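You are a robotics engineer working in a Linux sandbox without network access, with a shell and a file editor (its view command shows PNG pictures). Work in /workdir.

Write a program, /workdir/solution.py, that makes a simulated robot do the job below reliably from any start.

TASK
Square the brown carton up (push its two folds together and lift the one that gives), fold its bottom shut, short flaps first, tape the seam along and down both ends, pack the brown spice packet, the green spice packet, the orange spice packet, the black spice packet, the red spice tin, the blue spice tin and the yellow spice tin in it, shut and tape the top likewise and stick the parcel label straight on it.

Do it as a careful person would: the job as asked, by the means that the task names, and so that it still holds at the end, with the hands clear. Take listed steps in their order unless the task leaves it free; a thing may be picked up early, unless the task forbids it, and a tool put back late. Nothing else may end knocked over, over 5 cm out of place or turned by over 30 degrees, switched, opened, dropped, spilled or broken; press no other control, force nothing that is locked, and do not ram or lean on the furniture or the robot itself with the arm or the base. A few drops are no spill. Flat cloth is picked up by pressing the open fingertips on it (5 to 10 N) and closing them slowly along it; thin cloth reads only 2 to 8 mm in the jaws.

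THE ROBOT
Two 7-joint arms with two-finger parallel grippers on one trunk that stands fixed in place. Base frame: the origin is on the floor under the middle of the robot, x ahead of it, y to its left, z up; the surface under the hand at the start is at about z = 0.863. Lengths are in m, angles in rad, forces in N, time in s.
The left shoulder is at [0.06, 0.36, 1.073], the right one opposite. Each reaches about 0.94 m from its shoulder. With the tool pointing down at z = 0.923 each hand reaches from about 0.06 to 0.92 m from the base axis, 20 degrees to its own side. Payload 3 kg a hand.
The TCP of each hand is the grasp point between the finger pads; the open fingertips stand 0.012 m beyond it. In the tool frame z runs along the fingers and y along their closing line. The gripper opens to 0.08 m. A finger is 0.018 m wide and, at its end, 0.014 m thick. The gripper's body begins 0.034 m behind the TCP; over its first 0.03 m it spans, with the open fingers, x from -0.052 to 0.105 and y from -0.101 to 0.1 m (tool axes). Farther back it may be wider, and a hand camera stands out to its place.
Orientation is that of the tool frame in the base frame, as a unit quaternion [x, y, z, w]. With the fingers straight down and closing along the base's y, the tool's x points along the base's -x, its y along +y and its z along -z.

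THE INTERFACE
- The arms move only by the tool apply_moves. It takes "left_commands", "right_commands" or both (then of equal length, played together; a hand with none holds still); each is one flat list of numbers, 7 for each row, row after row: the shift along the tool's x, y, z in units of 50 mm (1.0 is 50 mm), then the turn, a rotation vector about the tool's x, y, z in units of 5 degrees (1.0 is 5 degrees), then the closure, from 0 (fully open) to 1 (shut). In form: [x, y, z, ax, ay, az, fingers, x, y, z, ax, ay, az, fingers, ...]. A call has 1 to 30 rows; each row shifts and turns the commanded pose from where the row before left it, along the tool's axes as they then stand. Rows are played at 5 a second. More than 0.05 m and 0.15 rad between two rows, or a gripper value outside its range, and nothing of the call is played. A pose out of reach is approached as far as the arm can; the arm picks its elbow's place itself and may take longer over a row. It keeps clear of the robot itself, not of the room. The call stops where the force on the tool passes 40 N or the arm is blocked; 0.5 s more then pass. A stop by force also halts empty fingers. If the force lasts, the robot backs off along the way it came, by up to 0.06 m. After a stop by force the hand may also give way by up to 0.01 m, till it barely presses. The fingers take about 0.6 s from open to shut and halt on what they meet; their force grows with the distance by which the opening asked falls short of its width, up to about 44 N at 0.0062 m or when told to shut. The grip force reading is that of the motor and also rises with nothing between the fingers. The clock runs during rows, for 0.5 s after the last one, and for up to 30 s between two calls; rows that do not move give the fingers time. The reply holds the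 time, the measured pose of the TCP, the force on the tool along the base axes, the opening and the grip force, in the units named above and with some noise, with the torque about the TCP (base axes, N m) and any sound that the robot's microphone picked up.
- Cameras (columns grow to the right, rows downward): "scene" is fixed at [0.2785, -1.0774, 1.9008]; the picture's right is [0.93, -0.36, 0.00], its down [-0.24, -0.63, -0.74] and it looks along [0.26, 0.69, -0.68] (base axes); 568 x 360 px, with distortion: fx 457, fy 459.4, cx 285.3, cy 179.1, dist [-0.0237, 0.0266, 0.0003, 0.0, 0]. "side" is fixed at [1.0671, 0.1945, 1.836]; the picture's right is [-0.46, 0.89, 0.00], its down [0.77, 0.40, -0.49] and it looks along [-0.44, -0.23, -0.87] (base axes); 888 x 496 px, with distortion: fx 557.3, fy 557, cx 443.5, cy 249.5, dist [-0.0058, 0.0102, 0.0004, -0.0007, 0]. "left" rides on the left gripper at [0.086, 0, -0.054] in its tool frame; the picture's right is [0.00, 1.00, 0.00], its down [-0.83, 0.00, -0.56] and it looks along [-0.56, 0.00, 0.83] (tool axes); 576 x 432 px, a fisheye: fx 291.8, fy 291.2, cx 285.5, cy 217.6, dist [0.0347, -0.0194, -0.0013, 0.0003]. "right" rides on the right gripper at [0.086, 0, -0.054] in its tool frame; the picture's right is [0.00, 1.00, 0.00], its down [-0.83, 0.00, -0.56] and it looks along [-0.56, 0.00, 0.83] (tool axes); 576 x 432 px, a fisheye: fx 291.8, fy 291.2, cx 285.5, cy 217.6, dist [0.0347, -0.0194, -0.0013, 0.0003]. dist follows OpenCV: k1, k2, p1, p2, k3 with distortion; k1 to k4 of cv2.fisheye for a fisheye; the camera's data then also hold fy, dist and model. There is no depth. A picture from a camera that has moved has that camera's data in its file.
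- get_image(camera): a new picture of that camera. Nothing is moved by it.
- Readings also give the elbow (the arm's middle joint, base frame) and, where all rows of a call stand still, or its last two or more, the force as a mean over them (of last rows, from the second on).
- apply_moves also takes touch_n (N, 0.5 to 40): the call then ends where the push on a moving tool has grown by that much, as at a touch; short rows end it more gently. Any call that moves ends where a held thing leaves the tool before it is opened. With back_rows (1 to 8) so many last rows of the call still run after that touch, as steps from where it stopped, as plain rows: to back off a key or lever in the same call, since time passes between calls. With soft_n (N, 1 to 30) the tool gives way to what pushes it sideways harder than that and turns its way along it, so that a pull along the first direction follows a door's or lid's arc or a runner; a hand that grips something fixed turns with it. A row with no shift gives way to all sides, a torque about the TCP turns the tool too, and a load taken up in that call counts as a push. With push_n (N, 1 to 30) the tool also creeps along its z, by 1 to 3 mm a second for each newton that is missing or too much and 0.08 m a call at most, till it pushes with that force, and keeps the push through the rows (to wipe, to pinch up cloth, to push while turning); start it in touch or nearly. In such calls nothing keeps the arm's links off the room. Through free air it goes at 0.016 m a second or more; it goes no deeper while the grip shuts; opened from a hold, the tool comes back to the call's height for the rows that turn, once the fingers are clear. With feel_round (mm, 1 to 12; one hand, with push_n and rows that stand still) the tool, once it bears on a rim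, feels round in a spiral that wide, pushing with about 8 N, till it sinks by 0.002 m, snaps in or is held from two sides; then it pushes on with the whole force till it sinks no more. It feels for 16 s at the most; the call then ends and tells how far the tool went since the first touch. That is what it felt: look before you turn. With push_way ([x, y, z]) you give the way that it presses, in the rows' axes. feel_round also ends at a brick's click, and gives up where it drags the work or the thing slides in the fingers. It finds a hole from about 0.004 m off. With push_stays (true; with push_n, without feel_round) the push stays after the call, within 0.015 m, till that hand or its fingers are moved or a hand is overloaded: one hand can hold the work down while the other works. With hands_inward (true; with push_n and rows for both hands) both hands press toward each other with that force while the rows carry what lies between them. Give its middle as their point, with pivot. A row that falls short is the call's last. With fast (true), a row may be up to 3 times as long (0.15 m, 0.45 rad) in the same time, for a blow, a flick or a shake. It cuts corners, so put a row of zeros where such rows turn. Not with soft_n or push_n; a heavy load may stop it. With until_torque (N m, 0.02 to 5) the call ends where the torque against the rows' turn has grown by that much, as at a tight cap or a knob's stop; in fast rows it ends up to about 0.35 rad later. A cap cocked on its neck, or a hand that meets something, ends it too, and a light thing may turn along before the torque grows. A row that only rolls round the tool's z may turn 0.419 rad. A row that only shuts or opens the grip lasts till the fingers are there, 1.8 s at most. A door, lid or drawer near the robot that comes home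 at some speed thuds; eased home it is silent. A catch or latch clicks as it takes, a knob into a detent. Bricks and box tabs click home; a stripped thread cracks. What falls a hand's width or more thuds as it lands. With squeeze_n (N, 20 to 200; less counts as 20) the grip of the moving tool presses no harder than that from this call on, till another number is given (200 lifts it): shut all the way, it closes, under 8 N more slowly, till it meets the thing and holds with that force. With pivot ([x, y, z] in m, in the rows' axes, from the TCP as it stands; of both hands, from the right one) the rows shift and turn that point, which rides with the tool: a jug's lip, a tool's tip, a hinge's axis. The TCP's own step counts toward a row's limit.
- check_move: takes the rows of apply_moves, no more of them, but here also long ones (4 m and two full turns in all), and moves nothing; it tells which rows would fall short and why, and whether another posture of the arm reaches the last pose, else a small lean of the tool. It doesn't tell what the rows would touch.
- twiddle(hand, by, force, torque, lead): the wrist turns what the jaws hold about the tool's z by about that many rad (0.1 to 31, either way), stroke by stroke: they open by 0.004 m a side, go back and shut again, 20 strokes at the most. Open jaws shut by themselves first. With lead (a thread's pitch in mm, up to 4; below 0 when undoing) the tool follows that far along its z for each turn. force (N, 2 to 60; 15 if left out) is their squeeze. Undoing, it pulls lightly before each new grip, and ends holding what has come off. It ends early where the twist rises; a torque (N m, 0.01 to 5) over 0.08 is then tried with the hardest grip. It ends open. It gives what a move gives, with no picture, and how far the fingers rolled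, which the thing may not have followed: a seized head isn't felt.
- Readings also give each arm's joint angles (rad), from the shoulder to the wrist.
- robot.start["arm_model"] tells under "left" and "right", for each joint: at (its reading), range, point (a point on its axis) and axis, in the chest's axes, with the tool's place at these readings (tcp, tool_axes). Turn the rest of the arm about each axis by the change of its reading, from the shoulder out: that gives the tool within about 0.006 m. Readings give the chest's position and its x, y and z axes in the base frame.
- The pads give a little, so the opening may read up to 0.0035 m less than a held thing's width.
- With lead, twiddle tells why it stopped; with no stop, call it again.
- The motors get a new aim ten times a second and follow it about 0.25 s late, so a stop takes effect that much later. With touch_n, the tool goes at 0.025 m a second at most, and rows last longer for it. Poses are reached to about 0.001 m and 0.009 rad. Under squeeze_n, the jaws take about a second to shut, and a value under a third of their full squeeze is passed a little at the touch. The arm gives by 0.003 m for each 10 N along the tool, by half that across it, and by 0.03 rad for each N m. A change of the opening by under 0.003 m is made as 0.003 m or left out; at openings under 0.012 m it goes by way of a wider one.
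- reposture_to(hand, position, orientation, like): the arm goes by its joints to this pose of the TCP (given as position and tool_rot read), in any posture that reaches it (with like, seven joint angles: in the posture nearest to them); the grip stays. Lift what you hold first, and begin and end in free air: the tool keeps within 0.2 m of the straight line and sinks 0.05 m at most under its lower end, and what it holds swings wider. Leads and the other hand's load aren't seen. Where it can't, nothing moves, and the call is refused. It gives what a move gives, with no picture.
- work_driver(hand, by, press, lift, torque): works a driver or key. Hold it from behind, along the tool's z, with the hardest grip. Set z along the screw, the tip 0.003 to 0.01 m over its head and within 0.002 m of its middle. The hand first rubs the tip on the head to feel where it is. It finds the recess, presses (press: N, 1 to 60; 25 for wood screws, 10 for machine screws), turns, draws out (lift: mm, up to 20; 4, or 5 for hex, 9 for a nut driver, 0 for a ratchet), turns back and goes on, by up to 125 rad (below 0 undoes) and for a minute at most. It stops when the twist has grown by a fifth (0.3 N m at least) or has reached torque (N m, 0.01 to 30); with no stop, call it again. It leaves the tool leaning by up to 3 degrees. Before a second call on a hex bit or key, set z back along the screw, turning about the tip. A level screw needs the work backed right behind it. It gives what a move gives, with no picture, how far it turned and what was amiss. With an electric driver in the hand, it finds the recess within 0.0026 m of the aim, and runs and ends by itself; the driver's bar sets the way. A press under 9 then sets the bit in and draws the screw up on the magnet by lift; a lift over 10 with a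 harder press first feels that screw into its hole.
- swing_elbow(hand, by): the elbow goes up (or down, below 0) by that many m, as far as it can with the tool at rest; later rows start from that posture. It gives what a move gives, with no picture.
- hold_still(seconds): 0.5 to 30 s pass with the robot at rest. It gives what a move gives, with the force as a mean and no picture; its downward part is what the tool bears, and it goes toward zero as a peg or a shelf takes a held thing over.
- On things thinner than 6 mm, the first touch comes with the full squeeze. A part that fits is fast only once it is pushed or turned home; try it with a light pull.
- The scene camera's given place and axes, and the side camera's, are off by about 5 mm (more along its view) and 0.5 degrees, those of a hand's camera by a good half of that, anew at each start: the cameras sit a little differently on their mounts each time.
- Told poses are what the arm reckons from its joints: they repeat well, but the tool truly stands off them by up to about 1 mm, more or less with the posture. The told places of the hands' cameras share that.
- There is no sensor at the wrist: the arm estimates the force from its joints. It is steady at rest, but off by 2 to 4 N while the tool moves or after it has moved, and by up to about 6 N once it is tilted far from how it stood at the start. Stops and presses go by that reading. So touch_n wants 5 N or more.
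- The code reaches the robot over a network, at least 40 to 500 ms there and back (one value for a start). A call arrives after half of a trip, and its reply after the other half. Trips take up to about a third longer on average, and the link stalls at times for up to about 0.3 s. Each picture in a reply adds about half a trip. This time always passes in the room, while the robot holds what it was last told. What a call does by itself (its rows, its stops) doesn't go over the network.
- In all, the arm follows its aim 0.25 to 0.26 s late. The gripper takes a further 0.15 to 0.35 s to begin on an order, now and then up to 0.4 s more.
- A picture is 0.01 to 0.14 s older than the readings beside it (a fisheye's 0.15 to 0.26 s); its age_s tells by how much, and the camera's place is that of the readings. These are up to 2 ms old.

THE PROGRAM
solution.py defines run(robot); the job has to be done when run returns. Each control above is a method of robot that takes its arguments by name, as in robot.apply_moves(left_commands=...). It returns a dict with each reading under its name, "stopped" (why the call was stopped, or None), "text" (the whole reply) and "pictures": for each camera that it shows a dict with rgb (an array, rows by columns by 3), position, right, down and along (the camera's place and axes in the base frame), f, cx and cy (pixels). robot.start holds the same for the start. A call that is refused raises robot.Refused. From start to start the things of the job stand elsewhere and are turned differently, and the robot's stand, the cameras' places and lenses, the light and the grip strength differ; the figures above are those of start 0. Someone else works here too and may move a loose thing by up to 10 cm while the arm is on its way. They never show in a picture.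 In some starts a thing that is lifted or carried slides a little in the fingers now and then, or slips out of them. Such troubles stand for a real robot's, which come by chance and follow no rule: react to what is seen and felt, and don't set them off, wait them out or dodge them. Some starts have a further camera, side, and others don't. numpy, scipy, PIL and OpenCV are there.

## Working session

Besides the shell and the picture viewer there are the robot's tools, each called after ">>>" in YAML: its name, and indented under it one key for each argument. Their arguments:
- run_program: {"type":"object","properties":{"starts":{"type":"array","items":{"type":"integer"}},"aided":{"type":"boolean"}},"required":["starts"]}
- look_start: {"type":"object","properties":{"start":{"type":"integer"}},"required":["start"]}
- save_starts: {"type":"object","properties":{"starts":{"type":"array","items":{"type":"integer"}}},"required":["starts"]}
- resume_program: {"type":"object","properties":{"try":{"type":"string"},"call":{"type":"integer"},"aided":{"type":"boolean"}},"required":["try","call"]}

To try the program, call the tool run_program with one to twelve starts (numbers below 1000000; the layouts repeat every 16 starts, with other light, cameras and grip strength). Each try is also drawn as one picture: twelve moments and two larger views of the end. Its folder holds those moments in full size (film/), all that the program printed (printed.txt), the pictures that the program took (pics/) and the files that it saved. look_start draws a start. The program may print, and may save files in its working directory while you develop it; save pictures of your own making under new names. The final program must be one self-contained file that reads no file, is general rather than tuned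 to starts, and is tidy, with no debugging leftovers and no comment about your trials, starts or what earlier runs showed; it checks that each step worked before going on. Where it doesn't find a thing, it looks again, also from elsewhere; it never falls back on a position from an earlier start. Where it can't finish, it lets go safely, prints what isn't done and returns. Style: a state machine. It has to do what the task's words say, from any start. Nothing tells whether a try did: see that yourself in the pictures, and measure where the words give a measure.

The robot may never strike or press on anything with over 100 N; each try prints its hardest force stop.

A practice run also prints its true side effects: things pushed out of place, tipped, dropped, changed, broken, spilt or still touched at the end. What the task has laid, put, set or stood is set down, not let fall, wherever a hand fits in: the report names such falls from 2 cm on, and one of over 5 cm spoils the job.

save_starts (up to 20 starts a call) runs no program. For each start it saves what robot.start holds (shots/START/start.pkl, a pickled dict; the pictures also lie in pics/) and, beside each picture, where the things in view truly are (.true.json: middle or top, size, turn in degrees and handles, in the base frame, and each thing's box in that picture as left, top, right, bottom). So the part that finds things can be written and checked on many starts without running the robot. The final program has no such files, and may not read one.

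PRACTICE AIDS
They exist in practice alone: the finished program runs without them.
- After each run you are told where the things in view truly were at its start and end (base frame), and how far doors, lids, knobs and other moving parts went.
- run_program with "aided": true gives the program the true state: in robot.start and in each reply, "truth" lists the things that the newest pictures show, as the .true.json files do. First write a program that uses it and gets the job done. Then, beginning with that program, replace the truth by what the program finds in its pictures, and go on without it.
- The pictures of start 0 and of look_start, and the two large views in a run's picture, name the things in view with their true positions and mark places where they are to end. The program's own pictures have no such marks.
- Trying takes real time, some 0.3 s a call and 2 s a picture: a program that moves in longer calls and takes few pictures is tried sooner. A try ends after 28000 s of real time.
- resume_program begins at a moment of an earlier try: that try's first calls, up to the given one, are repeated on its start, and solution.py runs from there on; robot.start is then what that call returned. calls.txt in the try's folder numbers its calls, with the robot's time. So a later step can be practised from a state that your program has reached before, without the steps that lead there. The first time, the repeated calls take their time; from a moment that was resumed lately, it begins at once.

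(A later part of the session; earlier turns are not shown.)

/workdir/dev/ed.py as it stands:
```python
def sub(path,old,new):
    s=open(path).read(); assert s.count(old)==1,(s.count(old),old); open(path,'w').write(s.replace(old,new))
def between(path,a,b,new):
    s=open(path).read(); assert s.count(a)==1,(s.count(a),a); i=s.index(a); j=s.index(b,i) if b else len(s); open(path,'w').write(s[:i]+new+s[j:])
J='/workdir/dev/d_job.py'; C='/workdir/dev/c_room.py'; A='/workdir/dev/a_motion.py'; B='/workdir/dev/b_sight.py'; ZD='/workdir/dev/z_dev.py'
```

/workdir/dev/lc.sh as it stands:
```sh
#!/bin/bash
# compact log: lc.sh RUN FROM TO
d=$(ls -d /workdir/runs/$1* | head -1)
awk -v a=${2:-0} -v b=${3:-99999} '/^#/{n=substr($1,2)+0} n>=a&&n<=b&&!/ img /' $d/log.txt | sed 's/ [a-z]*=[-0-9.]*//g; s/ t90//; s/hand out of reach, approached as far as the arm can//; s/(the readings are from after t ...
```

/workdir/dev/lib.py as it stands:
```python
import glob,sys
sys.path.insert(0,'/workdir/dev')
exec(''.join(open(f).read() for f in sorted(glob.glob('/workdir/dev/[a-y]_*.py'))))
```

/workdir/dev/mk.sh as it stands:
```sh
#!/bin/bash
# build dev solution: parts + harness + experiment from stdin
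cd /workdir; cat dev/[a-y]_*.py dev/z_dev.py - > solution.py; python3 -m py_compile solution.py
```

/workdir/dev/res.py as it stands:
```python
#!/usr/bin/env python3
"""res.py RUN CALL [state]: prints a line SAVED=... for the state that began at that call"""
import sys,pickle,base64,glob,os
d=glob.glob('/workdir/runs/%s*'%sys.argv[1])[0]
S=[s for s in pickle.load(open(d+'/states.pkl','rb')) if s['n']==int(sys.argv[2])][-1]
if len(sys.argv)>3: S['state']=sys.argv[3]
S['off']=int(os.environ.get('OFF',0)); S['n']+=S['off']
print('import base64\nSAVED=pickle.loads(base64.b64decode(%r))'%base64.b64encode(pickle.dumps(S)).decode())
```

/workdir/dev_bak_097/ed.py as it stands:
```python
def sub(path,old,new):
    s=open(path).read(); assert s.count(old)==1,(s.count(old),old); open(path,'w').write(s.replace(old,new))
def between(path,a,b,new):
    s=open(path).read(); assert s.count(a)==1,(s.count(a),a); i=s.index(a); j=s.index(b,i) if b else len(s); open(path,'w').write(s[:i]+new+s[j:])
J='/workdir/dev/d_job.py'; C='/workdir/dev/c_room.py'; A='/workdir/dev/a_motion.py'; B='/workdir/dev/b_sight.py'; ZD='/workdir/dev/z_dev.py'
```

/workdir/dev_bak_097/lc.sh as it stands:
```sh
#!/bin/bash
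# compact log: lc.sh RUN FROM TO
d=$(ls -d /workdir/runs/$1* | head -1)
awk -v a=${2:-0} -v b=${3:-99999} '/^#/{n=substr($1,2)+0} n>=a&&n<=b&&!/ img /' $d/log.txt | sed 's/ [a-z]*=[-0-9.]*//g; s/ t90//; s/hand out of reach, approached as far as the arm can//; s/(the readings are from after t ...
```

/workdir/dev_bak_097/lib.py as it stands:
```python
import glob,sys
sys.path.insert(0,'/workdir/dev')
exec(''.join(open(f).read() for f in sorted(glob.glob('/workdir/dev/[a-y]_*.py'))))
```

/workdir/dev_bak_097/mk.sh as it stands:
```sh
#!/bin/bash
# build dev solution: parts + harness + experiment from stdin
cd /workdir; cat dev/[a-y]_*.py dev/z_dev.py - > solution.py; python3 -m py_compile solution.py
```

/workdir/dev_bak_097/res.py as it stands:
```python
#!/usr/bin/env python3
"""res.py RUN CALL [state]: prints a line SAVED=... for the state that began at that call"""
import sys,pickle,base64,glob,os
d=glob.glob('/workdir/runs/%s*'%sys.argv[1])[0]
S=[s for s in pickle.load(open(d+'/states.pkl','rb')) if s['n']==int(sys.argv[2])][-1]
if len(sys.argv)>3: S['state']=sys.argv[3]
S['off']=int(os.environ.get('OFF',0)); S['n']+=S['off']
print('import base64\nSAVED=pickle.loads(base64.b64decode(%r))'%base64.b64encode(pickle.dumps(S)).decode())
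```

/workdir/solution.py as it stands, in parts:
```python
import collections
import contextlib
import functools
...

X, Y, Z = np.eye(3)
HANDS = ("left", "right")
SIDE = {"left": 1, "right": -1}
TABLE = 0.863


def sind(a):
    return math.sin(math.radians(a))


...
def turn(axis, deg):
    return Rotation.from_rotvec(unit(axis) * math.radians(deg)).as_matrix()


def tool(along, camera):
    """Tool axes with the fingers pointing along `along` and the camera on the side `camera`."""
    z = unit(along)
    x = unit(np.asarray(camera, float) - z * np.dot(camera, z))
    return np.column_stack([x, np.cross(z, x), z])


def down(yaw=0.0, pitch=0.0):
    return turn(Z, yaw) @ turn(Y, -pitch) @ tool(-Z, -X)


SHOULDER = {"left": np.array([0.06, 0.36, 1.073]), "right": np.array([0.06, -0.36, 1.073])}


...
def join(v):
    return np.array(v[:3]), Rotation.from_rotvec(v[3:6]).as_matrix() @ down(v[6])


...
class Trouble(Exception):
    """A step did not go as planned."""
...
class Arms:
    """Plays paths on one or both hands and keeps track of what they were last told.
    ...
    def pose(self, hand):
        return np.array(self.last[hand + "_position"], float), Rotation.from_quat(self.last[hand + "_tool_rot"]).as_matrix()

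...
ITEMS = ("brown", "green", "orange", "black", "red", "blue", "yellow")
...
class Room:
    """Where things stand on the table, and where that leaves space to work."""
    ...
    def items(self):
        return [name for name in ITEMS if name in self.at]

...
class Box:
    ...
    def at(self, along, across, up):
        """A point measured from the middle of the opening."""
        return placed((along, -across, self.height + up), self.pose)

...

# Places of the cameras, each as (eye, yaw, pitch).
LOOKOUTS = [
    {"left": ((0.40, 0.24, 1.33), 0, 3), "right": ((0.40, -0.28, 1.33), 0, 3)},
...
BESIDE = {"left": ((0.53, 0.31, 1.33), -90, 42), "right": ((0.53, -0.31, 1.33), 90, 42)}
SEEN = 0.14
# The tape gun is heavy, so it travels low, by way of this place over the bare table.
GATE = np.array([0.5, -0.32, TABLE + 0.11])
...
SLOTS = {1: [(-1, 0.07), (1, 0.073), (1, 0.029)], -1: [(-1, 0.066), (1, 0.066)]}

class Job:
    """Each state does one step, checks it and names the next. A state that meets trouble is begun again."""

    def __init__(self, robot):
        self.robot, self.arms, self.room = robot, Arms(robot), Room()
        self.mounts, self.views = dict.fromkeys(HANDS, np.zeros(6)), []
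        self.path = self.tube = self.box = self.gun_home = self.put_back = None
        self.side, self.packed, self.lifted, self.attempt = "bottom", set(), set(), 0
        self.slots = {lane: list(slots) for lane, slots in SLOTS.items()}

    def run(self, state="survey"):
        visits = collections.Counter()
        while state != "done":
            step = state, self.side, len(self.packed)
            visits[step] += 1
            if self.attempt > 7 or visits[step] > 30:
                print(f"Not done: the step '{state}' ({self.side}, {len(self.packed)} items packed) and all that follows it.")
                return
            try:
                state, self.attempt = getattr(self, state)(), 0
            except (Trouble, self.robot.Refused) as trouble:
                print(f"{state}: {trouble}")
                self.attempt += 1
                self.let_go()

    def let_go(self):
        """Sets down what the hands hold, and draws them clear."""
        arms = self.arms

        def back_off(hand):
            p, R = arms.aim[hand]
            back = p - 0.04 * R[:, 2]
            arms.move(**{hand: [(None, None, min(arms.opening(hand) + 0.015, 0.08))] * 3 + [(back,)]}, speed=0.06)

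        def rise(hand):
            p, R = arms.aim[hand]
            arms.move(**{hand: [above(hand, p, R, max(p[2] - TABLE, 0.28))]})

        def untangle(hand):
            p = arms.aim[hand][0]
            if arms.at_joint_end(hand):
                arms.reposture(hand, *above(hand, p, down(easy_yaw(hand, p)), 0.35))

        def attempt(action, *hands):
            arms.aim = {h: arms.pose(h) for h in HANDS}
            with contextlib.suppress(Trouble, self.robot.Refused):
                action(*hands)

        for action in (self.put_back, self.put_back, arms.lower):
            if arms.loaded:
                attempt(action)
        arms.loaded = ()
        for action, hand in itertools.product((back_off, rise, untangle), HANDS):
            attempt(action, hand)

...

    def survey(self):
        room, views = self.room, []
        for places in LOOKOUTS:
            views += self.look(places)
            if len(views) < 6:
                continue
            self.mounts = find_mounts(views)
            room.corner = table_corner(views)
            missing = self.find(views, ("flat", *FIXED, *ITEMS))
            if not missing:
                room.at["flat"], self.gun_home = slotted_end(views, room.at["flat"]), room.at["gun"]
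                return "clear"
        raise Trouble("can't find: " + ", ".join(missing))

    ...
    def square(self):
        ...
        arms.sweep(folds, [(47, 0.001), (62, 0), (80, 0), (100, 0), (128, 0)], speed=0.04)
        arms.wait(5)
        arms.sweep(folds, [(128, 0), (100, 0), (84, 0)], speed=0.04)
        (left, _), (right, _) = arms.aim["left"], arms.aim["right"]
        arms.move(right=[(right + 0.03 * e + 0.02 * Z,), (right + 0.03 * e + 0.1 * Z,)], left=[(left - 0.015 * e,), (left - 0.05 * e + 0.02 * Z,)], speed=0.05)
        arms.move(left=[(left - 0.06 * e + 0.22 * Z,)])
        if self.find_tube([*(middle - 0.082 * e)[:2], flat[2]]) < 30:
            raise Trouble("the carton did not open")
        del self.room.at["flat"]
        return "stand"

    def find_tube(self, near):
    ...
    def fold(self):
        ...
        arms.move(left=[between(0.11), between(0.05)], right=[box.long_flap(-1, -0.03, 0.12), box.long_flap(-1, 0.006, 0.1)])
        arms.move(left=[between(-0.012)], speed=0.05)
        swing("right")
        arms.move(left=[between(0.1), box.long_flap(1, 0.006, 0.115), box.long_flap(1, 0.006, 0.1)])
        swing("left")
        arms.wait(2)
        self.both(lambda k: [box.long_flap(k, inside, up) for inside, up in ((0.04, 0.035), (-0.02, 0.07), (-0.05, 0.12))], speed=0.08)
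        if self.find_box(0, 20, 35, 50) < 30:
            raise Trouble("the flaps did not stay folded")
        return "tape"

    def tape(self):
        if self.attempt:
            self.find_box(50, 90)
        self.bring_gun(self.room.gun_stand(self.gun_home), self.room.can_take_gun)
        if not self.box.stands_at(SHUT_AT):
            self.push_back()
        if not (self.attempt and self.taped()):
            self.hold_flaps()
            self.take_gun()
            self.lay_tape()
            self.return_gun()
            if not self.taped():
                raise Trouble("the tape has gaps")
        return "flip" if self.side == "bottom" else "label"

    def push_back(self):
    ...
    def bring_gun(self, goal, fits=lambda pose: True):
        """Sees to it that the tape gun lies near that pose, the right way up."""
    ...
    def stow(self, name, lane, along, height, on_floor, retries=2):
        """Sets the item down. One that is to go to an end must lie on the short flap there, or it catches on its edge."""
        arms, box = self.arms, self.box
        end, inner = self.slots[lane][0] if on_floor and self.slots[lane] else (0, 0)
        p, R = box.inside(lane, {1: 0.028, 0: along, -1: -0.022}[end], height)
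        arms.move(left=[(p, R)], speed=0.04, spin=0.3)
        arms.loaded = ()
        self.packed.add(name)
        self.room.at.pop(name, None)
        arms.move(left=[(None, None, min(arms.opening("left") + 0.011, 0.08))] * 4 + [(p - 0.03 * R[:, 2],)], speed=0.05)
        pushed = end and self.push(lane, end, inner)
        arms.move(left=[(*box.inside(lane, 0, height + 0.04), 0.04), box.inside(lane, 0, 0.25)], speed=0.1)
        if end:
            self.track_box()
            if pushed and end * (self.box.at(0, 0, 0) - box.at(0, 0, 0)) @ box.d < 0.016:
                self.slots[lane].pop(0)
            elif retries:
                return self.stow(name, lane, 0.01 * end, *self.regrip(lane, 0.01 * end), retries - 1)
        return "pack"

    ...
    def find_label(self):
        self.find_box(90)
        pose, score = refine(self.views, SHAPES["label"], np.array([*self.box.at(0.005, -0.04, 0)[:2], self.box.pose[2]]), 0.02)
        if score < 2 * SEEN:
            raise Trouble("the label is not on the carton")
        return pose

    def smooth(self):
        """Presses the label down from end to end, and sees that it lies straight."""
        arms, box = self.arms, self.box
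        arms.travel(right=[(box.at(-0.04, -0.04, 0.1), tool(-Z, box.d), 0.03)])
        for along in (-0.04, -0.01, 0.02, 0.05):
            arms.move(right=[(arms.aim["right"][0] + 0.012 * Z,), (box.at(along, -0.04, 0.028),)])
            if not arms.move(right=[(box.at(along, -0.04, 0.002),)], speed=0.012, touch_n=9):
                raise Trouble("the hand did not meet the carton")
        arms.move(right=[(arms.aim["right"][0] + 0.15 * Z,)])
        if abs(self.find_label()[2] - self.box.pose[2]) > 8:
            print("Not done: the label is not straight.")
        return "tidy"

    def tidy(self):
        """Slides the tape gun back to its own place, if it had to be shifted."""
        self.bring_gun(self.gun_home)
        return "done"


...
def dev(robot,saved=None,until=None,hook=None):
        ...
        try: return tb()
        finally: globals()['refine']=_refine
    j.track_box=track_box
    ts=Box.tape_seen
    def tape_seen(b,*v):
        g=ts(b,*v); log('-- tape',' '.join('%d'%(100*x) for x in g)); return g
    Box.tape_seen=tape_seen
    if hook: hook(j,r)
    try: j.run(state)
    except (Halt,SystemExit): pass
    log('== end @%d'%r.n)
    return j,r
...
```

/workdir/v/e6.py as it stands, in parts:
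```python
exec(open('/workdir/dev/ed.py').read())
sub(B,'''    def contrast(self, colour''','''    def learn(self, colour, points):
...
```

```bash
cd /workdir && W=150 dev/lc.sh 102_start66 36 90
```

```text
#36 L(0.968,0.198,0.894) F(-1.7,-0.8,3.1) o0.0620 
.. green moved (-1,0,-1) score 0.85
#38 t93 L(0.968,0.198,0.894) F(-1.7,-0.8,2.6) o0.0462 
#39 t94 L(0.909,0.214,0.944) F(-0.8,-2.0,-0.5) o0.0462 
#40 t103 L(0.464,0.367,0.991) F(0.6,1.3,1.6) o0.0462 
#41 t110 L(0.384,0.359,0.914) F(1.5,-0.3,1.8) o0.0462 
#42 t111 L(0.384,0.360,0.914) F(1.5,-0.2,1.7) o0.0462 
#43 t113 L(0.389,0.337,0.896) F(0.9,0.5,1.9) o0.0462 
#44 t116 L(0.375,0.396,1.115) F(-0.4,0.6,1.9) o0.0620 
== clear (bottom, try 0) @44
== slide (bottom, try 0) @44
== end @44
```

```bash
cd /workdir; sed -n '70,76p' runs/100_start66/calls.txt | cut -c1-150; (dev/res.py 100_start66 74; echo "def run(robot): dev(robot,SAVED,until='slide',hook=lambda j,r:setattr(j,'attempt',1))") | dev/mk.sh
```

```text
70 177.2 s apply_moves
71 180.2 s apply_moves
72 182.3 s apply_moves
73 183.3 s apply_moves
74 184.2 s apply_moves
75 185.4 s apply_moves
76 185.6 s get_image
```

>>> resume_program:
  try: "100_start66"
  call: 74

```text
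start 66: the program ran to its end; ended at 204 s after 12 calls; force stops 1, the hardest at 40 N; side effects: none; picture: runs/103_start66/film.png
truly, at the start (base frame, m): brown carton middle [0.689, -0.019, 0.865], turned -90.0 degrees; spice packet middle [0.726, 0.163, 0.882], turned -81.0 degrees; brown carton inside top [0.644, -0.019, 0.951], turned -90.0 degrees; spice packet middle [0.905, 0.152, 0.882], turned -33.0 degrees; spice packet middle [0.818, 0.232, 0.882], turned -5.0 degrees; spice packet middle [0.631, 0.358, 0.882], turned -154.0 degrees; spice tin middle [0.589, 0.224, 0.882], turned 125.0 degrees; spice tin middle [0.443, 0.212, 0.882], turned -155.0 degrees; spice tin middle [0.667, 0.278, 0.882], turned -15.0 degrees; parcel label middle [0.746, -0.591, 0.938], turned -89.0 degrees; brown carton back bottom flap middle [0.596, -0.19, 0.875], turned to 0.0 degrees (shut 90.0, open 0.0); brown carton back wall middle [0.69, -0.189, 0.875], turned to 178.0 degrees (shut 90.0, open 0.0); brown carton front bottom flap middle [0.595, -0.02, 0.865], turned to 0.0 degrees (shut 90.0, open 0.0); brown carton left bottom flap middle [0.598, 0.015, 0.872], turned to 0.0 degrees (shut 90.0, open 0.0); brown carton back top flap middle [0.784, -0.188, 0.875], turned to 0.0 degrees (shut 90.0, open 0.0); red tape gun middle [0.644, -0.414, 0.892], turned 9.0 degrees
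truly, at the end (base frame, m): brown carton middle [0.689, -0.019, 0.865], turned -90.0 degrees; spice packet middle [0.505, 0.308, 0.882], turned -44.0 degrees; brown carton inside top [0.644, -0.019, 0.951], turned -90.0 degrees; spice packet middle [0.585, 0.302, 0.885], turned 108.0 degrees; spice packet middle [0.818, 0.232, 0.882], turned -5.0 degrees; spice packet middle [0.631, 0.358, 0.882], turned -154.0 degrees; spice tin middle [0.59, 0.22, 0.882], turned 124.0 degrees; spice tin middle [0.443, 0.212, 0.882], turned -155.0 degrees; spice tin middle [0.667, 0.278, 0.882], turned -15.0 degrees; parcel label middle [0.746, -0.591, 0.938], turned -89.0 degrees; brown carton left wall middle [0.688, 0.016, 0.872], turned to 2.0 degrees (shut 90.0, open 0.0); brown carton left top flap middle [0.778, 0.017, 0.872], turned to 0.0 degrees (shut 90.0, open 0.0); brown carton left bottom flap middle [0.598, 0.015, 0.872], turned to 0.0 degrees (shut 90.0, open 0.0); brown carton front top flap middle [0.783, -0.018, 0.865], turned to 0.0 degrees (shut 90.0, open 0.0); brown carton front bottom flap middle [0.595, -0.02, 0.865], turned to 0.0 degrees (shut 90.0, open 0.0)
truly, parts that move: brown carton back bottom flap turns from 90 (shut) to 0 (open) degrees: 0 at the start, 0 to 0 on the way, 0 at the end; brown carton back wall turns from 90 (shut) to 0 (open) degrees: 178 at the start, 178 to 178 on the way, 178 at the end; brown carton front bottom flap turns from 90 (shut) to 0 (open) degrees: 0 at the start, 0 to 0 on the way, 0 at the end; brown carton left bottom flap turns from 90 (shut) to 0 (open) degrees: 0 at the start, 0 to 0 on the way, 0 at the end; brown carton back top flap turns from 90 (shut) to 0 (open) degrees: 0 at the start, 0 to 0 on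 the way, 0 at the end; brown carton left top flap turns from 90 (shut) to 0 (open) degrees: 0 at the start, 0 to 0 on the way, 0 at the end; brown carton front top flap turns from 90 (shut) to 0 (open) degrees: 0 at the start, 0 to 0 on the way, 0 at the end; brown carton left wall turns from 90 (shut) to 0 (open) degrees: 2 at the start, 2 to 2 on the way, 2 at the end
clear: a pose was out of reach
```

```bash
cd /workdir && W=150 dev/lc.sh 103_start66 70 130
```

```text
#75 hold_still t185 L(0.558,0.264,0.960) F(0.0,0.7,1.1) o0.0584 R(0.533,-0.326,1.342) F(-0.5,-0.7,0.1) o0.0799 
== clear (bottom, try 1) @75
#76 t186 L(0.557,0.263,0.961) F(0.1,1.0,1.5) o0.0584 left : row 2 (row 2: joint 5, 6 at its end (1 is at the shoulder); short by 0.02 m and 0.122 rad)
!! clear: a pose was out of reach
#78 t189 L(0.553,0.266,0.969) F(0.6,-0.1,1.9) o0.0733 left : row 5 (row 5: joint 5, 6 at its end (1 is at the shoulder); short by 0.011 m and 0.017 ra
#79 t191 R(0.531,-0.319,1.381) F(-0.1,-1.0,-1.2) o0.0799 
#80 t192 L(0.551,0.266,0.977) F(0.3,-0.8,1.6) o0.0733 left : row 1 (row 1: joint 5, 6 at its end (1 is at the shoulder); short by 0.021 m and 0.017 ra
#81 t193 R(0.531,-0.320,1.381) F(-0.7,-0.6,-0.4) o0.0799 
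#82 reposture_to t198 L(0.551,0.266,1.212) F(-0.4,-0.4,-1.5) o0.0733 J(0.14,-0.19,0.04,1.92,0.01,1.41,-0.80) 
== clear (bottom, try 2) @82
#83 t200 L(0.466,0.239,1.253) F(-0.1,0.8,0.3) o0.0795 
#85 t203 L(0.707,0.200,1.239) F(1.5,-1.1,-0.4) o0.0795 
.. found brown(0.505,0.309,136.051) green(0.585,0.303,107.244) 
== slide (bottom, try 0) @86
== end @86
```

```bash
cd /workdir && cat dev/plan.py; time python3 dev/plan.py 48 | tail -60 | cut -c1-200
```

```text
"plan.py N [layouts]: planning only, N variations each"
exec(open('/workdir/dev/lib.py').read())
import pickle,time
L=pickle.load(open('/workdir/v/layouts2.pkl','rb'))
def trial(k,seed):
    g=np.random.default_rng(seed); room=Room(); at,room.corner=L[k]; room.at={n:np.array(p) for n,p in at.items()}; room.form={n:n for n in SHAPES}; o=[]
    def jostle():
        for _ in range(30):
            n=g.choice(room.items()); a=g.uniform(0,360); p=room.at[n]+[*(g.uniform(0.05,0.1)*(turn(Z,a)@X)[:2]),g.uniform(-20,20)]
            if room.clearance(rim(n,p),**{n:None})>0.004 and room.on_table(rim(n,p)).min()>0: room.at[n]=p; o.append('~'+n[:3]); return
    def park(name,path=None):
        name=room.first_to_shift(name); grasp=room.grasp(name,room.at[name],False); spot=grasp and room.parking(name,grasp,path)
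        if spot is None:
            plan=room.dragging(name)
            if plan is None: o.append('STUCK %s %s g=%s'%(name,np.round(room.at[name],2),grasp is not None)); raise Trouble
            room.at[name]=room.at[name]+plan[2]; o.append('drag '+name[:3])
        else: room.at[name]=spot[0]; o.append(name[:3])
    try:
        if seed: jostle()
        for i in range(31):
            path=room.slide_path()
            if path is None: o.append('NOPATH'); raise Trouble
            for name in ITEMS:
                alone={**dict.fromkeys(ITEMS),'flat':None,'open':PACK_AT}
                if room.leeway(rim(name,room.at[name]),path)<(0.008 if len(path)>1 else 0) or not room.grasp(name,room.at[name],True,**alone):
                    park(name,path); break
            else:
                if len(path)==1: break
                room.at['flat']=path[-1]; o.append('slide')
        else: o.append('LOOP'); raise Trouble
        del room.at['flat']; room.at['open']=np.array(PACK_AT); o.append('|')
        if seed: jostle()
        for name in ITEMS:
            for i in range(8):
                if room.grasp(name,room.at[name],True): break
                park(name)
            else: o.append('LOOP'); raise Trouble
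            del room.at[name]
    except Trouble: return False,o
    return True,o
for k in [int(a) for a in sys.argv[2:]] or range(16):
    for seed in range(int(sys.argv[1])):
        t=time.time(); ok,o=trial(k,seed and seed+100*k)
        if not ok or not seed or len(o)>12: print(k,seed,'%.0fs'%(time.time()-t),*o,flush=True)
Still running in the background as job /tmp/bash_jobs.1000/e5e052465987 (pid 17705).
```

```bash
cd /workdir && cat dev/b_sight.py
```

```text
# ---------------------------------------------------------------- the shapes of things

HALF_L, HALF_W, FLAP = 0.122, 0.0875, 0.085
ITEMS = ("brown", "green", "orange", "black", "red", "blue", "yellow")
TINS = ITEMS[4:]


def block(x0, x1, y0, y1, z0, z1):
    return np.array([(x, y, z) for z in (z0, z1) for x in (x0, x1) for y in (y0, y1)], float)


def drum(x, y, r, z0, z1, arc=range(0, 360, 20)):
    return np.array([(x + r * cosd(a), y + r * sind(a), z) for z in (z0, z1) for a in arc])


def drawing(*corners):
    """A drawing on the leaning page of the leaflet, from its corners as (sideways, height)."""
    return np.array([(h / 2, -u, h) for u, h in corners])


def on_edge(hub_side):
    """The tape gun standing on its edge, with the roll's hub to the left (1) or right (-1)."""
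    pitch = {1: 20, -1: -6.6}[hub_side]
    axes = np.array([(cosd(pitch), sind(pitch), 0), (0, 0, hub_side), hub_side * np.array([sind(pitch), -cosd(pitch), 0])])
    parts = [("orange", drum(0.1315, 0.027, 0.053, 0.004, 0.054)), ("red", block(-0.067, 0.067, -0.011, 0.011, 0.016, 0.042))]
    return [(colour, (corners - (-0.067, 0.011 * hub_side, 0.029)) @ axes.T - 0.067 * X) for colour, corners in parts]


HUB_SIDE = {"gun on its roll": 1, "gun on its roller": -1}
# A thing is a list of convex parts, each with its colour, in the thing's own axes and above the table.
SHAPES = {
    **{name: [(name, block(-0.035, 0.035, -0.022, 0.022, 0, 0.038))] for name in ITEMS[:4]},
    **{name: [(name, drum(0, 0, 0.0235, 0.008, 0.039))] for name in TINS},
    "flat": [("card", block(-0.206, 0.206, -0.1355, 0.1355, 0, 0.01))],
    "gun": [("red", drum(0.1315, 0.027, 0.036, 0.054, 0.055)), ("red", block(-0.067, 0.067, -0.011, 0.011, 0.016, 0.042))],
    "gun upside down": [("red", drum(0.1315, -0.027, 0.036, 0.054, 0.055, range(210, 331, 20))),
                        ("red", block(-0.067, 0.052, -0.011, 0.011, 0.01, 0.036))],
    **{form: on_edge(side) for form, side in HUB_SIDE.items()},
    "feeder": [("dark", block(-0.028, 0.08, -0.059, 0.059, 0, 0.074)), ("print", block(-0.057, 0.057, -0.038, 0.038, 0.075, 0.075))],
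    "label": [("pale", block(-0.038, 0.057, -0.038, 0.038, 0.105, 0.105))],
    "leaflet": [("ink", drawing((-0.146, 0.055), (-0.113, 0.082), (-0.05, 0.062), (-0.052, 0.035), (-0.085, 0.013), (-0.144, 0.033))),
                ("ink", drawing((0.054, 0.014), (0.054, 0.076), (0.151, 0.076), (0.151, 0.014))),
                ("ink", drawing((-0.097, 0.142), (-0.065, 0.158), (-0.005, 0.14), (-0.006, 0.115), (-0.035, 0.097), (-0.094, 0.118)))],
}
FALLEN = {"gun": ["gun upside down", *HUB_SIDE]}
YAWS = {**{name: range(0, 180, 20) for name in ITEMS}, **dict.fromkeys(TINS, [0]),
        "flat": range(0, 180, 6), "gun": range(0, 360, 10), "feeder": range(-45, 46, 10), "leaflet": range(-40, 41, 5)}


def lying_tube(angle):
    """The opened carton on its side, about the middle of its lower wall, with its narrow walls at that angle."""
    corners = block(-0.1233, 0.1233, -0.1355, 0.1355, 0, 1)
    return [("card", corners * [1, 1, 0.007 + 0.171 * sind(angle)] + 0.171 * cosd(angle) * corners[:, 2:] * X)]


def standing(height, angle):
    """The upright carton, with its upper long flaps hinged at that height and folded in by that angle."""
    ridge, top = 0.088 - FLAP * sind(angle), height + FLAP * cosd(angle) + 0.001
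    return [("card", np.vstack([block(-0.1205, 0.1205, -0.087, 0.087, height - 0.101, height),
                                block(-0.121, 0.121, -0.079, 0.079, 0, height if angle else top),
                                block(-0.112, 0.112, -0.087, 0.087, 0, height), block(-0.112, 0.112, -ridge, ridge, top, top)]))]


def placed(points, pose):
    """Points of a thing in the base frame, for its pose: x, y, yaw and, for a carton that is not quite square, skew."""
    yaw, skewed = pose[2], sum(pose[2:])
    return np.asarray(points, float) @ [[cosd(yaw), sind(yaw), 0], [-sind(skewed), cosd(skewed), 0], Z] + [pose[0], pose[1], TABLE]


# ---------------------------------------------------------------- sight

# Hue, its spread, and the saturation from which a colour counts in full.
HUES = {"brown": (19, 5, 0.48), "green": (96, 22, 0.33), "orange": (31, 5, 0.6), "red": (1, 8, 0.48),
        "blue": (220, 20, 0.42), "yellow": (48, 7, 0.68), "card": (29, 10, 0.3), "ink": (26, 14, 0.28)}
CELL = 0.004
AREA = np.stack(np.meshgrid(np.arange(0.15, 1.15, CELL), np.arange(-0.85, 0.65, CELL), [TABLE], indexing="ij"), -1)[:, :, 0]


def ramp(v, none, full):
    return np.clip((v - none) / (full - none), 0, 1)


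class View:
    """A picture of a hand camera, with its colours taken relative to those of the bare table.

    With `screen` set to the standing carton's pose, what lies behind that counts as out of sight."""

    def __init__(self, picture, hand, opening, mount):
        self.picture, self.hand, self.screen = picture, hand, None
        self.remount(mount)
        rgb = cv2.GaussianBlur(np.float32(picture["rgb"]), (0, 0), 0.8)
        row, column = np.indices(rgb.shape[:2]) - np.array([picture["cy"], picture["cx"]])[:, None, None]
        aside = abs(column) - 1180 * opening
        finger = (row > 64) & (aside > -10) & (aside < 58 + 1.1 * (row - 64))
        self.hidden = finger | (row > 155) | (np.hypot(row, column) > 1.07 * picture["f"])
        self.maps = {}

        bare = self.sample(rgb, AREA[40:190:3, 70:295:3]).reshape(-1, 3)
        bare = bare[bare.min(1) >= 0.8 * bare.max(1)]
        bare = bare if len(bare) > 50 else rgb.reshape(-1, 3)
        white = np.median(bare[bare[:, 1] >= np.median(bare[:, 1])], axis=0)
        self.hue, saturation, self.value = cv2.split(cv2.cvtColor(np.float32(rgb / white), cv2.COLOR_RGB2HSV))
        self.saturation = saturation * self.value / (self.value + 0.04)

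    def remount(self, mount):
        """Corrects the camera's told place by a shift and a small turn in its own axes."""
        told = np.array([self.picture[k] for k in ("right", "down", "along")], float)
        self.eye = self.picture["position"] + mount[:3] @ told
        self.axes = Rotation.from_rotvec(mount[3:]).as_matrix().T @ told
        self.plans = {}

    def cast(self, points):
        """The places on the table that these points hide."""
        return self.eye + (points - self.eye) * ((self.eye[2] - TABLE) / np.maximum(self.eye[2] - points[:, 2:], 0.01))

    def sample(self, image, points):
        """What a picture-sized array holds where the points show, and NaN where they don't."""
        x, y, z = np.moveaxis((points - self.eye) @ self.axes.T, -1, 0)
        c, r = self.picture, np.maximum(np.hypot(x, y), 1e-9)
        angle = np.minimum(np.arctan2(r, z), 1.3)
        scale = angle * np.polyval([*c["dist"][::-1], 1], angle ** 2) / r
        u, v = np.float32(x * scale * c["f"] + c["cx"]), np.float32(y * scale * c["fy"] + c["cy"])
        values = cv2.remap(image, u, v, cv2.INTER_LINEAR, borderMode=cv2.BORDER_REPLICATE)
        values[cv2.remap(self.hidden.view(np.uint8), u, v, cv2.INTER_NEAREST, borderValue=1) > 0] = np.nan
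        if self.screen is not None:
            values[self.screened(points)] = np.nan
        return values

    def screened(self, points):
        """Whether the lines of sight to these points pass through the carton."""
        eye, ends = ((p - placed((0, 0, 0), self.screen)) @ turn(Z, self.screen[2]) for p in (self.eye, points))
        low, high = ((np.array(corner) - eye) / (ends - eye) for corner in ((-HALF_L, -HALF_W, -1), (HALF_L, HALF_W, 0.185)))
        return np.minimum(low, high).max(-1) < np.minimum(np.maximum(low, high).min(-1), 1)

    def likeness(self, colour):
        """From 0 to 1 for each pixel."""
        if colour not in self.maps:
            if colour in HUES:
                hue, spread, full = HUES[colour]
                like = np.exp(-0.5 * (wrap(self.hue - hue) / spread) ** 2) * ramp(self.saturation, 0.05, full)
                like = like * (ramp(self.saturation, 0.75, 0.5) if colour == "card" else 1)
            elif colour == "black":
                like = cv2.morphologyEx(ramp(self.value, 0.75, 0.27) * ramp(self.saturation, 0.45, 0.25), cv2.MORPH_CLOSE, np.ones((7, 7)))
            elif colour == "dark":
                like = ramp(self.value, 0.75, 0.4) * ramp(self.saturation, 0.45, 0.25)
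            elif colour == "bright":
                like = ramp(self.value, 0.55, 0.85) * ramp(self.saturation, 0.28, 0.12)
            elif colour == "pale":
                like = ramp(self.value, 0.35, 0.6) * ramp(self.saturation, 0.28, 0.12)
            else:
                like = 1 - self.likeness("dark")
            self.maps[colour] = np.float32(like)
        return self.maps[colour]

    def learn(self, colour, points):
        """Takes all that differs from the usual colour at these points as a colour of its own."""
        hue, saturation = (np.nanmedian(self.sample(channel, points)) for channel in (self.hue, self.saturation))
        self.maps[colour] = np.float32(1 - np.exp(-0.5 * ((wrap(self.hue - hue) / 7) ** 2 + ((self.saturation - saturation) / 0.12) ** 2)))

    def contrast(self, colour, corners, reach):
        """Round the outline of a convex part: by how much more of its colour there is just inside than just outside."""
        ahead = corners.mean(0) - self.eye
        plane = tool(ahead, self.axes[0])[:, :2]
        rays = corners - self.eye
        flat = rays @ plane * (ahead @ ahead / np.maximum(rays @ ahead, 1e-3))[:, None]
        hull = flat[cv2.convexHull(np.float32(flat), returnPoints=False)[:, 0]]
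        edges = np.roll(hull, -1, axis=0) - hull
        lengths = np.linalg.norm(edges, axis=1) + 1e-9
        ends = np.cumsum(lengths)
        along = (np.arange(90) + 0.5) / 90 * ends[-1]
        k = np.searchsorted(ends, along)
        way = edges[k] / lengths[k, None]
        points = hull[k] + way * (along - ends[k] + lengths[k])[:, None]
        offsets = reach * np.array([-7, -5, -3, -1, 1, 3, 5, 7])[:, None, None] / 8
        values = self.sample(self.likeness(colour), self.eye + ahead + (points + offsets * way[:, ::-1] * [1, -1]) @ plane.T)
        steps = values[:4].mean(0) - values[4:].mean(0)
        return steps[~np.isnan(steps)]


def plan(views, colour, height):
    """A map, seen from above, of where a colour shows at some height over the table."""
    for v in views:
        if (colour, height) not in v.plans:
            v.plans[colour, height] = v.sample(v.likeness(colour), AREA + height * Z)
    maps = np.array([v.plans[colour, height] for v in views])
    return np.nansum(maps, axis=0) / np.maximum((~np.isnan(maps)).sum(0), 1).astype(np.float32)


def agreement(views, parts, pose, reach=0.005):
    """How well a thing at that pose explains the pictures: near 1 at best, near 0 where it is not there or not in sight."""
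    steps = np.concatenate([v.contrast(colour, placed(corners, pose), reach) for colour, corners in parts for v in views])
    return float(steps.sum() / max(len(steps), 45 * len(parts)))


def refine(views, parts, pose, spread=0.012):
    """The pose near this one that explains the pictures best, and its agreement."""
    size = max(np.ptp(np.vstack([c for _, c in parts])[:, :2], axis=0)) / 2
    for reach in np.geomspace(spread, 0.005, 2 if spread < 0.02 else 3):
        simplex = np.vstack([pose, pose + np.diag([reach, reach] + [math.degrees(reach / size)] * (len(pose) - 2)) * 0.6])
        best = minimize(lambda p: -agreement(views, parts, p, reach), pose, method="Nelder-Mead",
                        options={"initial_simplex": simplex, "xatol": 0.1, "fatol": 0.001, "maxfev": 30 * len(pose)})
        pose = best.x
    return pose, -best.fun


def search(views, parts, yaws, where):
    """The best pose for a thing among the cells `where`, and its agreement."""
    scores = []
    for yaw in yaws:
        total = 0
        for colour, corners in parts:
            cells = placed(corners, (0, 0, yaw))[:, 1::-1] / CELL
            n = int(abs(cells).max()) + 6
            inside = cv2.fillConvexPoly(np.zeros((2 * n + 1, 2 * n + 1), np.float32), cv2.convexHull(np.int32(np.round(cells + n))), 1)
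            round_it = cv2.dilate(inside, np.ones((7, 7))) - inside
            height = round(float(corners[:, 2].max() if len(corners) > 6 else corners[:, 2].mean()), 3)
            total = total + cv2.filter2D(plan(views, colour, height), -1, inside / inside.sum() - round_it / round_it.sum())
        scores.append(total)
    best, found = np.where(where, np.max(scores, axis=0), -9), []
    while len(found) < (2 if any(a > 0.25 for _, a in found) else 8):
        i, j = np.unravel_index(np.argmax(best), best.shape)
        starts = [(*AREA[i, j, :2], yaw) + shift for yaw in yaws for shift in (0 * X, *(0.014 * turn(Z, a) @ X for a in range(0, 360, 60)))]
        pose, score = refine(views, parts, max(starts, key=lambda pose: agreement(views, parts, pose, 0.012)))
        found.append((pose, score * (np.linalg.norm(AREA[where][:, :2] - pose[:2], axis=1).min() < 0.008)))
        best[max(i - 10, 0):i + 11, max(j - 10, 0):j + 11] = -9
    return max(found, key=lambda f: f[1])


def find_mounts(views):
    """How the two cameras truly sit on the hands: so that all views agree on where the table's pattern lies."""
    step = 0.0015
    cells = np.stack(np.meshgrid(np.arange(0.25, 0.95, step), np.arange(-0.6, 0.45, step), [TABLE], indexing="ij"), -1)[:, :, 0]
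    patterns, bare = [], []
    for v in views:
        value = np.nan_to_num(v.sample(v.value, cells)) + 0.01
        patterns.append(np.uint8(np.clip(128 + 400 * (value / cv2.GaussianBlur(value, (0, 0), 8) - 1), 0, 255)))
        bare.append(cv2.erode(np.uint8(v.sample(v.likeness("pale"), cells) > 0.5), np.ones((25, 25))))
    pairs = []
    for a, b in itertools.combinations(range(len(views)), 2):
        here = cv2.goodFeaturesToTrack(patterns[a], 40, 0.1, 25, mask=bare[a] & bare[b], blockSize=15)
        if here is not None:
            there, found, _ = cv2.calcOpticalFlowPyrLK(patterns[a], patterns[b], here, None, winSize=(27, 27), maxLevel=2)
            ends = [cells[0, 0] + step * p[found > 0] @ np.array([Y, X]) for p in (here, there)]
            pairs.append([(views[k], (p - views[k].eye) @ views[k].axes.T) for k, p in zip((a, b), ends)])

    def misfit(sigmas):
        mounts = dict(zip(HANDS, sigmas.reshape(2, 6) * np.repeat([0.003, 0.005], 3)))
        for v in views:
            v.remount(mounts[v.hand])
        gaps = [np.subtract(*(v.cast(v.eye + rays @ v.axes) for v, rays in pair))[:, :2].ravel() for pair in pairs]
        return np.concatenate([sigmas, *(g / 0.001 for g in gaps)]), mounts

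    return misfit(least_squares(lambda s: misfit(s)[0], np.zeros(12), loss="cauchy").x)[1]


def table_corner(views):
    """The pose of the table's near left corner, from where its bright top ends."""
    ahead, aside = np.arange(0.13, 0.85, CELL), np.arange(-0.3, 0.6, CELL)
    cells, best = np.stack(np.meshgrid(ahead, aside, [0], indexing="ij"), -1)[:, :, 0], (-np.inf, None)
    for yaw in range(-6, 7):
        bright = np.array([v.sample(v.likeness("bright"), placed(cells, (0, 0, yaw))) for v in views])
        bright = np.nansum(bright, axis=0) / np.maximum((~np.isnan(bright)).sum(0), 1)
        near = np.convolve(bright[:, aside < 0.3].mean(1), [1, 1, 1, 0, -1, -1, -1], "same") * (ahead > 0.15) * (ahead < 0.34)
        left = np.convolve(bright[ahead > 0.35].mean(0), [-1, -1, -1, 0, 1, 1, 1], "same") * (aside > 0.3)
        corner = placed((ahead[near.argmax()], aside[left.argmax()], 0), (0, 0, yaw))
        best = max(best, (near.max() + left.max(), (*corner[:2], yaw)), key=lambda b: b[0])
    return best[1]


def slotted_end(views, pose):
    """The flat carton's pose, turned so that its x runs from the narrow upper wall to the wide one."""
    slots = np.array([(-0.033, y, 0.009) for y in np.linspace(0.06, 0.125, 8) for y in (y, -y)])

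    def shade(yaw):
        across = placed(slots, (*pose[:2], yaw)) + np.linspace(-0.008, 0.008, 9)[:, None, None] * (turn(Z, yaw) @ X)
        values = np.hstack([v.sample(v.value, across) for v in views])
        return np.nanmean(values.min(0) / values.max(0))
    return np.array([*pose[:2], wrap(min((pose[2], pose[2] + 180), key=shade), -90)])
```

```bash
kill -- -$(cat /tmp/bash_jobs.1000/e5e052465987/pid); cd /workdir && sed -i 's/if not ok or not seed or len(o)>12:/if not ok or len(o)>10:/' dev/plan.py && (OMP_NUM_THREADS=1 python3 dev/plan.py 14 0 1 2 3 4 5 6 7 > /tmp/p1.txt 2>&1 & OMP_NUM_THREADS=1 python3 dev/plan.py 14 8 9 10 11 12 13 14 15 > /tmp/p2.txt 2>&1; wait); cat /tmp/p1.txt /tmp/p2.txt | cut -c1-160
```

```text
9 6 8s ~red bro gre ora red blu slide | ~ora ora bla
```

```bash
cd /workdir && cat > /tmp/e7.py <<'EOF'
exec(open('/workdir/dev/ed.py').read())
sub(A,'import collections\n','''"""Squares a flat carton up, shuts and tapes its bottom, packs the spices, shuts and tapes its top and labels it.

The job is a state machine (class Job). Each state does one step, checks it and names the next:

    survey -> clear <-> slide
              clear -> square -> stand -> place -> fold -> tape -> flip     (the bottom)
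              place <-> pack                                                (once for each item)
              place -> fold -> tape -> label -> smooth -> tidy -> done      (the top)

When a state meets trouble, the hands set down what they hold and draw clear; the state then looks anew and begins again.
Things are found by fitting their shapes to the pictures of the two hand cameras. Lengths are in m, angles in degrees.
"""
import collections
''')
sub(A,'''X, Y, Z = np.eye(3)
HANDS = ("left", "right")
SIDE = {"left": 1, "right": -1}
TABLE = 0.863
''','''X, Y, Z = np.eye(3)
HANDS = ("left", "right")
SIDE = {"left": 1, "right": -1}
SHOULDER = {"left": np.array([0.06, 0.36, 1.073]), "right": np.array([0.06, -0.36, 1.073])}
TABLE = 0.863


# ---------------------------------------------------------------- motion
''')
sub(A,'''def down(yaw=0.0, pitch=0.0):
    return turn(Z, yaw) @ turn(Y, -pitch) @ tool(-Z, -X)


SHOULDER = {"left": np.array([0.06, 0.36, 1.073]), "right": np.array([0.06, -0.36, 1.073])}
''','''def down(yaw=0.0, pitch=0.0):
    """Tool axes with the fingers pointing down, leaned away from the camera's side by `pitch`."""
    return turn(Z, yaw) @ turn(Y, -pitch) @ tool(-Z, -X)
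''')
between(J,'class Job:','    def let_go(self):','''class Job:
    """The state machine. Each state is a method that returns the next state's name, or raises Trouble."""

    def __init__(self, robot):
        self.robot, self.arms, self.room = robot, Arms(robot), Room()
        self.state, self.side, self.attempt = "survey", "bottom", 0
        self.done, self.packed, self.lifted = set(), set(), set()
        self.mounts, self.views = dict.fromkeys(HANDS, np.zeros(6)), []
        self.path = self.tube = self.box = self.gun_home = self.put_back = None
        self.slots = {lane: list(slots) for lane, slots in SLOTS.items()}

    def run(self):
        visits = collections.Counter()
        while self.state != "done":
            step = self.state, self.side, len(self.packed)
            visits[step] += 1
            if self.attempt >= MOST_ATTEMPTS or visits[step] > MOST_VISITS:
                break
            try:
                self.state, self.attempt = getattr(self, self.state)(), 0
            except (Trouble, self.robot.Refused) as trouble:
                print(f"{self.state}: {trouble}")
                self.attempt += 1
                self.let_go()
        if left_over := [step for step in TASK if step not in self.done]:
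            print("Not done: " + "; ".join(left_over) + ".")

''')
sub(J,'''# Places of the cameras, each as (eye, yaw, pitch).
''','''TASK = ("square the carton up", "fold the bottom shut", "tape the bottom", *(f"pack the {name} item" for name in ITEMS),
        "fold the top shut", "tape the top", "stick the label on straight", "see that the tape gun is in its place")
MOST_ATTEMPTS, MOST_VISITS = 8, 30
# Places of the cameras, each as (eye, yaw, pitch).
''')
sub(J,'SEEN = 0.14\n','# The agreement from which a shape counts as seen.\nSEEN = 0.14\n')
sub(J,'''        del self.room.at["flat"]
''','''        del self.room.at["flat"]
        self.done.add("square the carton up")
''')
sub(J,'''            raise Trouble("the flaps did not stay folded")
''','''            raise Trouble("the flaps did not stay folded")
        self.done.add(f"fold the {self.side} shut")
''')
sub(J,'''                raise Trouble("the tape has gaps")
''','''                raise Trouble("the tape has gaps")
        self.done.add(f"tape the {self.side}")
''')
sub(J,'''        self.packed.add(name)
''','''        self.packed.add(name)
        self.done.add(f"pack the {name} item")
''')
sub(J,'''        if abs(self.find_label()[2] - self.box.pose[2]) > 8:
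            print("Not done: the label is not straight.")
''','''        if abs(self.find_label()[2] - self.box.pose[2]) < 8:
            self.done.add("stick the label on straight")
''')
sub(J,'''        self.bring_gun(self.gun_home)
''','''        self.bring_gun(self.gun_home)
        self.done.add("see that the tape gun is in its place")
''')
sub(J,'''    def survey(self):
''','''    def survey(self):
        """Measures the cameras' mounts, the table and all things on it."""
''')
sub(J,'''    def tape(self):
''','''    def tape(self):
        """Tapes the seam with the gun, puts the gun back and looks whether the tape is whole."""
''')
sub(ZD,"    try: j.run(state)\n","    j.state=state\n    try: j.run()\n")
EOF
python3 /tmp/e7.py; cat dev/[a-y]_*.py > solution.py; python3 -m pyflakes solution.py 2>&1 | head; python3 - <<'EOF'
import ast,re,collections
src=open('/workdir/solution.py').read(); t=ast.parse(src)
names=collections.Counter(re.findall(r'[A-Za-z_][A-Za-z_0-9]*',src))
for n in ast.walk(t):
    if isinstance(n,(ast.FunctionDef,ast.ClassDef)) and names[n.name]<2: print('unused',n.name)
    if isinstance(n,ast.Name) and isinstance(n.ctx,ast.Store) and names[n.id]<2: print('unused var',n.id)
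print(len(src.splitlines()), max(map(len,src.splitlines())), sum(len(l)>140 for l in src.splitlines()))
EOF
grep -n "#" solution.py | cut -c1-170; python3 -V
```

```text
python3.13: No module named pyflakes
1740 182 23
30:# ---------------------------------------------------------------- motion
225:# ---------------------------------------------------------------- the shapes of things
254:# A thing is a list of convex parts, each with its colour, in the thing's own axes and above the table.
294:# ---------------------------------------------------------------- sight
296:# Hue, its spread, and the saturation from which a colour counts in full.
505:# ---------------------------------------------------------------- room to move
507:# The bulk of a thing: upright boxes with rounded corners, as (x0, x1, y0, y1, top, radius) in its own axes.
579:# Where the arms do each part of the work with ease, as the carton's pose.
586:# For each way that the gun may lie: places along its handle, and heights, at which it can be slid.
821:# ---------------------------------------------------------------- poses of the hands at the carton
823:# The height of the upper long creases: bottom up on the open top flaps, and upright on the shut bottom.
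925:# ---------------------------------------------------------------- the job
930:# Places of the cameras, each as (eye, yaw, pitch).
938:# The agreement from which a shape counts as seen.
940:# The tape gun is heavy, so it travels low, by way of this place over the bare table.
942:# The places in each lane in turn: the end that an item goes to, and how far from the middle its inner side is pushed.
1006:    # ------------------------------------------------------------ looking
1090:    # ------------------------------------------------------------ handling items
1108:        if not self.attempt:  # In the hand's shadow an item may not show at all.
1157:    # ------------------------------------------------------------ from the flat carton to the standing one
1302:    # ------------------------------------------------------------ shutting and taping
1482:        arms.heard, grip = "", arms.last["right_grip_force"]  # In a weak grip the gun yields, so it is pressed on deeper.
1557:    # ------------------------------------------------------------ packing
1672:    # ------------------------------------------------------------ the label
1693:        with contextlib.suppress(Slipped):  # The label is too thin for the jaws to tell.
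Python 3.13.15
```

```bash
cd /workdir && awk 'length>140{print FILENAME":"FNR": "$0}' dev/[a-y]_*.py
```

```text
dev/a_motion.py:193:             self.last = self.robot.reposture_to(hand=hand, position=p.tolist(), orientation=Rotation.from_matrix(R).as_quat().tolist(), like=np.round(like, 3).tolist())
dev/c_room.py:9:     "gun": [(-0.067, 0.09, -0.012, 0.012, 0.044, 0), (0.0785, 0.1845, -0.026, 0.08, 0.055, 0.053), (0.16, 0.25, -0.046, 0.004, 0.056, 0.012)],
dev/c_room.py:52:     fingers = [(x, k * (opening / 2 + y), z) for x in (-0.009, 0.009) for k in (-1, 1) for y, z in ((0, 0.012), (0.014, 0.012), (0.019, -0.012), (0.026, -0.03))]
dev/c_room.py:113:         free = [distance(AREA, BULK[other], self.at[other]) > 0.01 for other in (*FIXED, "open", *ITEMS) if other in self.at and other not in unknown]
dev/c_room.py:179:             if all(self.clearance(rim(name, pose + step), **{name: None}) > 0.003 for step in steps) and self.grasp(name, pose + steps[-1], False):
dev/c_room.py:209:         for x, y, yaw in itertools.product(np.arange(0.29, 0.74, 0.02), np.arange(0.11, 0.52, 0.02), (0,) if name in TINS else (0, 45, 90, 135)):
dev/c_room.py:224:         hands = [hand_points("right", placed(GUN_GRIP + ahead * X, pose), turn(Z, pose[2]) @ GUN_TOOL, 0.05) for ahead in (-0.015, -0.005, 0.005)]
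dev/d_job.py:67:             across = np.array([[self.at(along, s, up) for s in row] for row in ((-0.012, -0.004, 0.004, 0.012), (-0.05, -0.04, 0.04, 0.05))])
dev/d_job.py:202:         """Notes where these things are, and returns those that the views don't show. Of two items that fit one place, the likelier has it."""
dev/d_job.py:209:             return max(((*search(views, SHAPES[form], YAWS[name], room.region(name, missing)), form) for form in forms), key=lambda fit: fit[1])
dev/d_job.py:351:             if room.leeway(rim(name, room.at[name]), self.path) < (0.008 if len(self.path) > 1 else 0) or not room.grasp(name, room.at[name], True, **alone):
dev/d_job.py:366:         poses = np.vstack([self.path[0], *(np.linspace(a, b, 2 + int(max(abs(b - a) / [0.007, 0.007, 1])))[1:] for a, b in zip(self.path, self.path[1:]))])
dev/d_job.py:414:         arms.move(right=[(right + 0.03 * e + 0.02 * Z,), (right + 0.03 * e + 0.1 * Z,)], left=[(left - 0.015 * e,), (left - 0.05 * e + 0.02 * Z,)], speed=0.05)
dev/d_job.py:443:         arms.travel(**{h: [(flap(k, angle, 0.02, 0.24)[0] - k * 0.05 * e, tool(-Z, -bottom), 0.08), flap(k, angle, 0.04, 0.1), flap(k, angle, 0.035, 0.02)] for h, k in SIDE.items()})
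dev/d_job.py:454:         arms.move(**{h: [(arms.aim[h][0] + [0, 0, 0.045],), (arms.aim[h][0] + [-0.04, 0.03 * k, 0.08], tool(-Z, X))] for h, k in SIDE.items()})
dev/d_job.py:503:             return box.long_flap(SIDE[hand], r * sind(angle) - off * cosd(angle) + lap * cosd(30), r * cosd(angle) + off * sind(angle) + lap * sind(30))
dev/d_job.py:558:         arms.sweep(holding, [(0, 0.01, -0.018), (0, 0.001, -0.018), (1, 0.001, -0.018), (1, 0.01, -0.018), (1, 0.01, 0.1)], speed=0.05, spin=0.3)
dev/d_job.py:626:         arms.sweep(hanging, [(0.3, 0.33, 0), (0.28, 0.32, 40), (0.21, 0.28, 40), (0.13, 0.23, 30), (0.05, 0.14, 15), (0.01, 0.06, 0), (0, 0.031, 0)], speed=0.06, spin=0.4)
dev/d_job.py:662:         arms.travel(right=[(GATE,), box.roller(-0.155, 0.11 - box.height, 10, -0.18), box.roller(-0.155, -0.05, -5), box.roller(-0.15, -0.06, -5)])
dev/d_job.py:680:         arms.move(left=[box.astride(0.02, 0.04), *(box.long_flap(1, 0.04, *key) for key in ((0.035, 0.07), (0.02, 0.03), (0.006, 0.03)))], speed=0.1)
dev/d_job.py:735:         arms.sweep(holding, [(-0.004, 0.063, 180, -14), (0.008, 0.066, 180, -14), (0.03, 0.11, 180, -22), (0.07, 0.2, 180, -30), (0.09, 0.28, 160, -70)], speed=0.1)
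dev/d_job.py:799:         pose, score = max((search(views, [(look, corners + layer * Z)], YAWS[name], where) for look, layer, where in searches), key=lambda fit: fit[1])
dev/d_job.py:888:         arms.sweep(laying, [(0.059, 0.15, 45), (0.059, 0.083, 45), (0.078, 0.06, 45), (0.087, 0.042, 45), (0.0915, 0.028, 48), (0.092, 0.024, 50)], speed=0.03)
```

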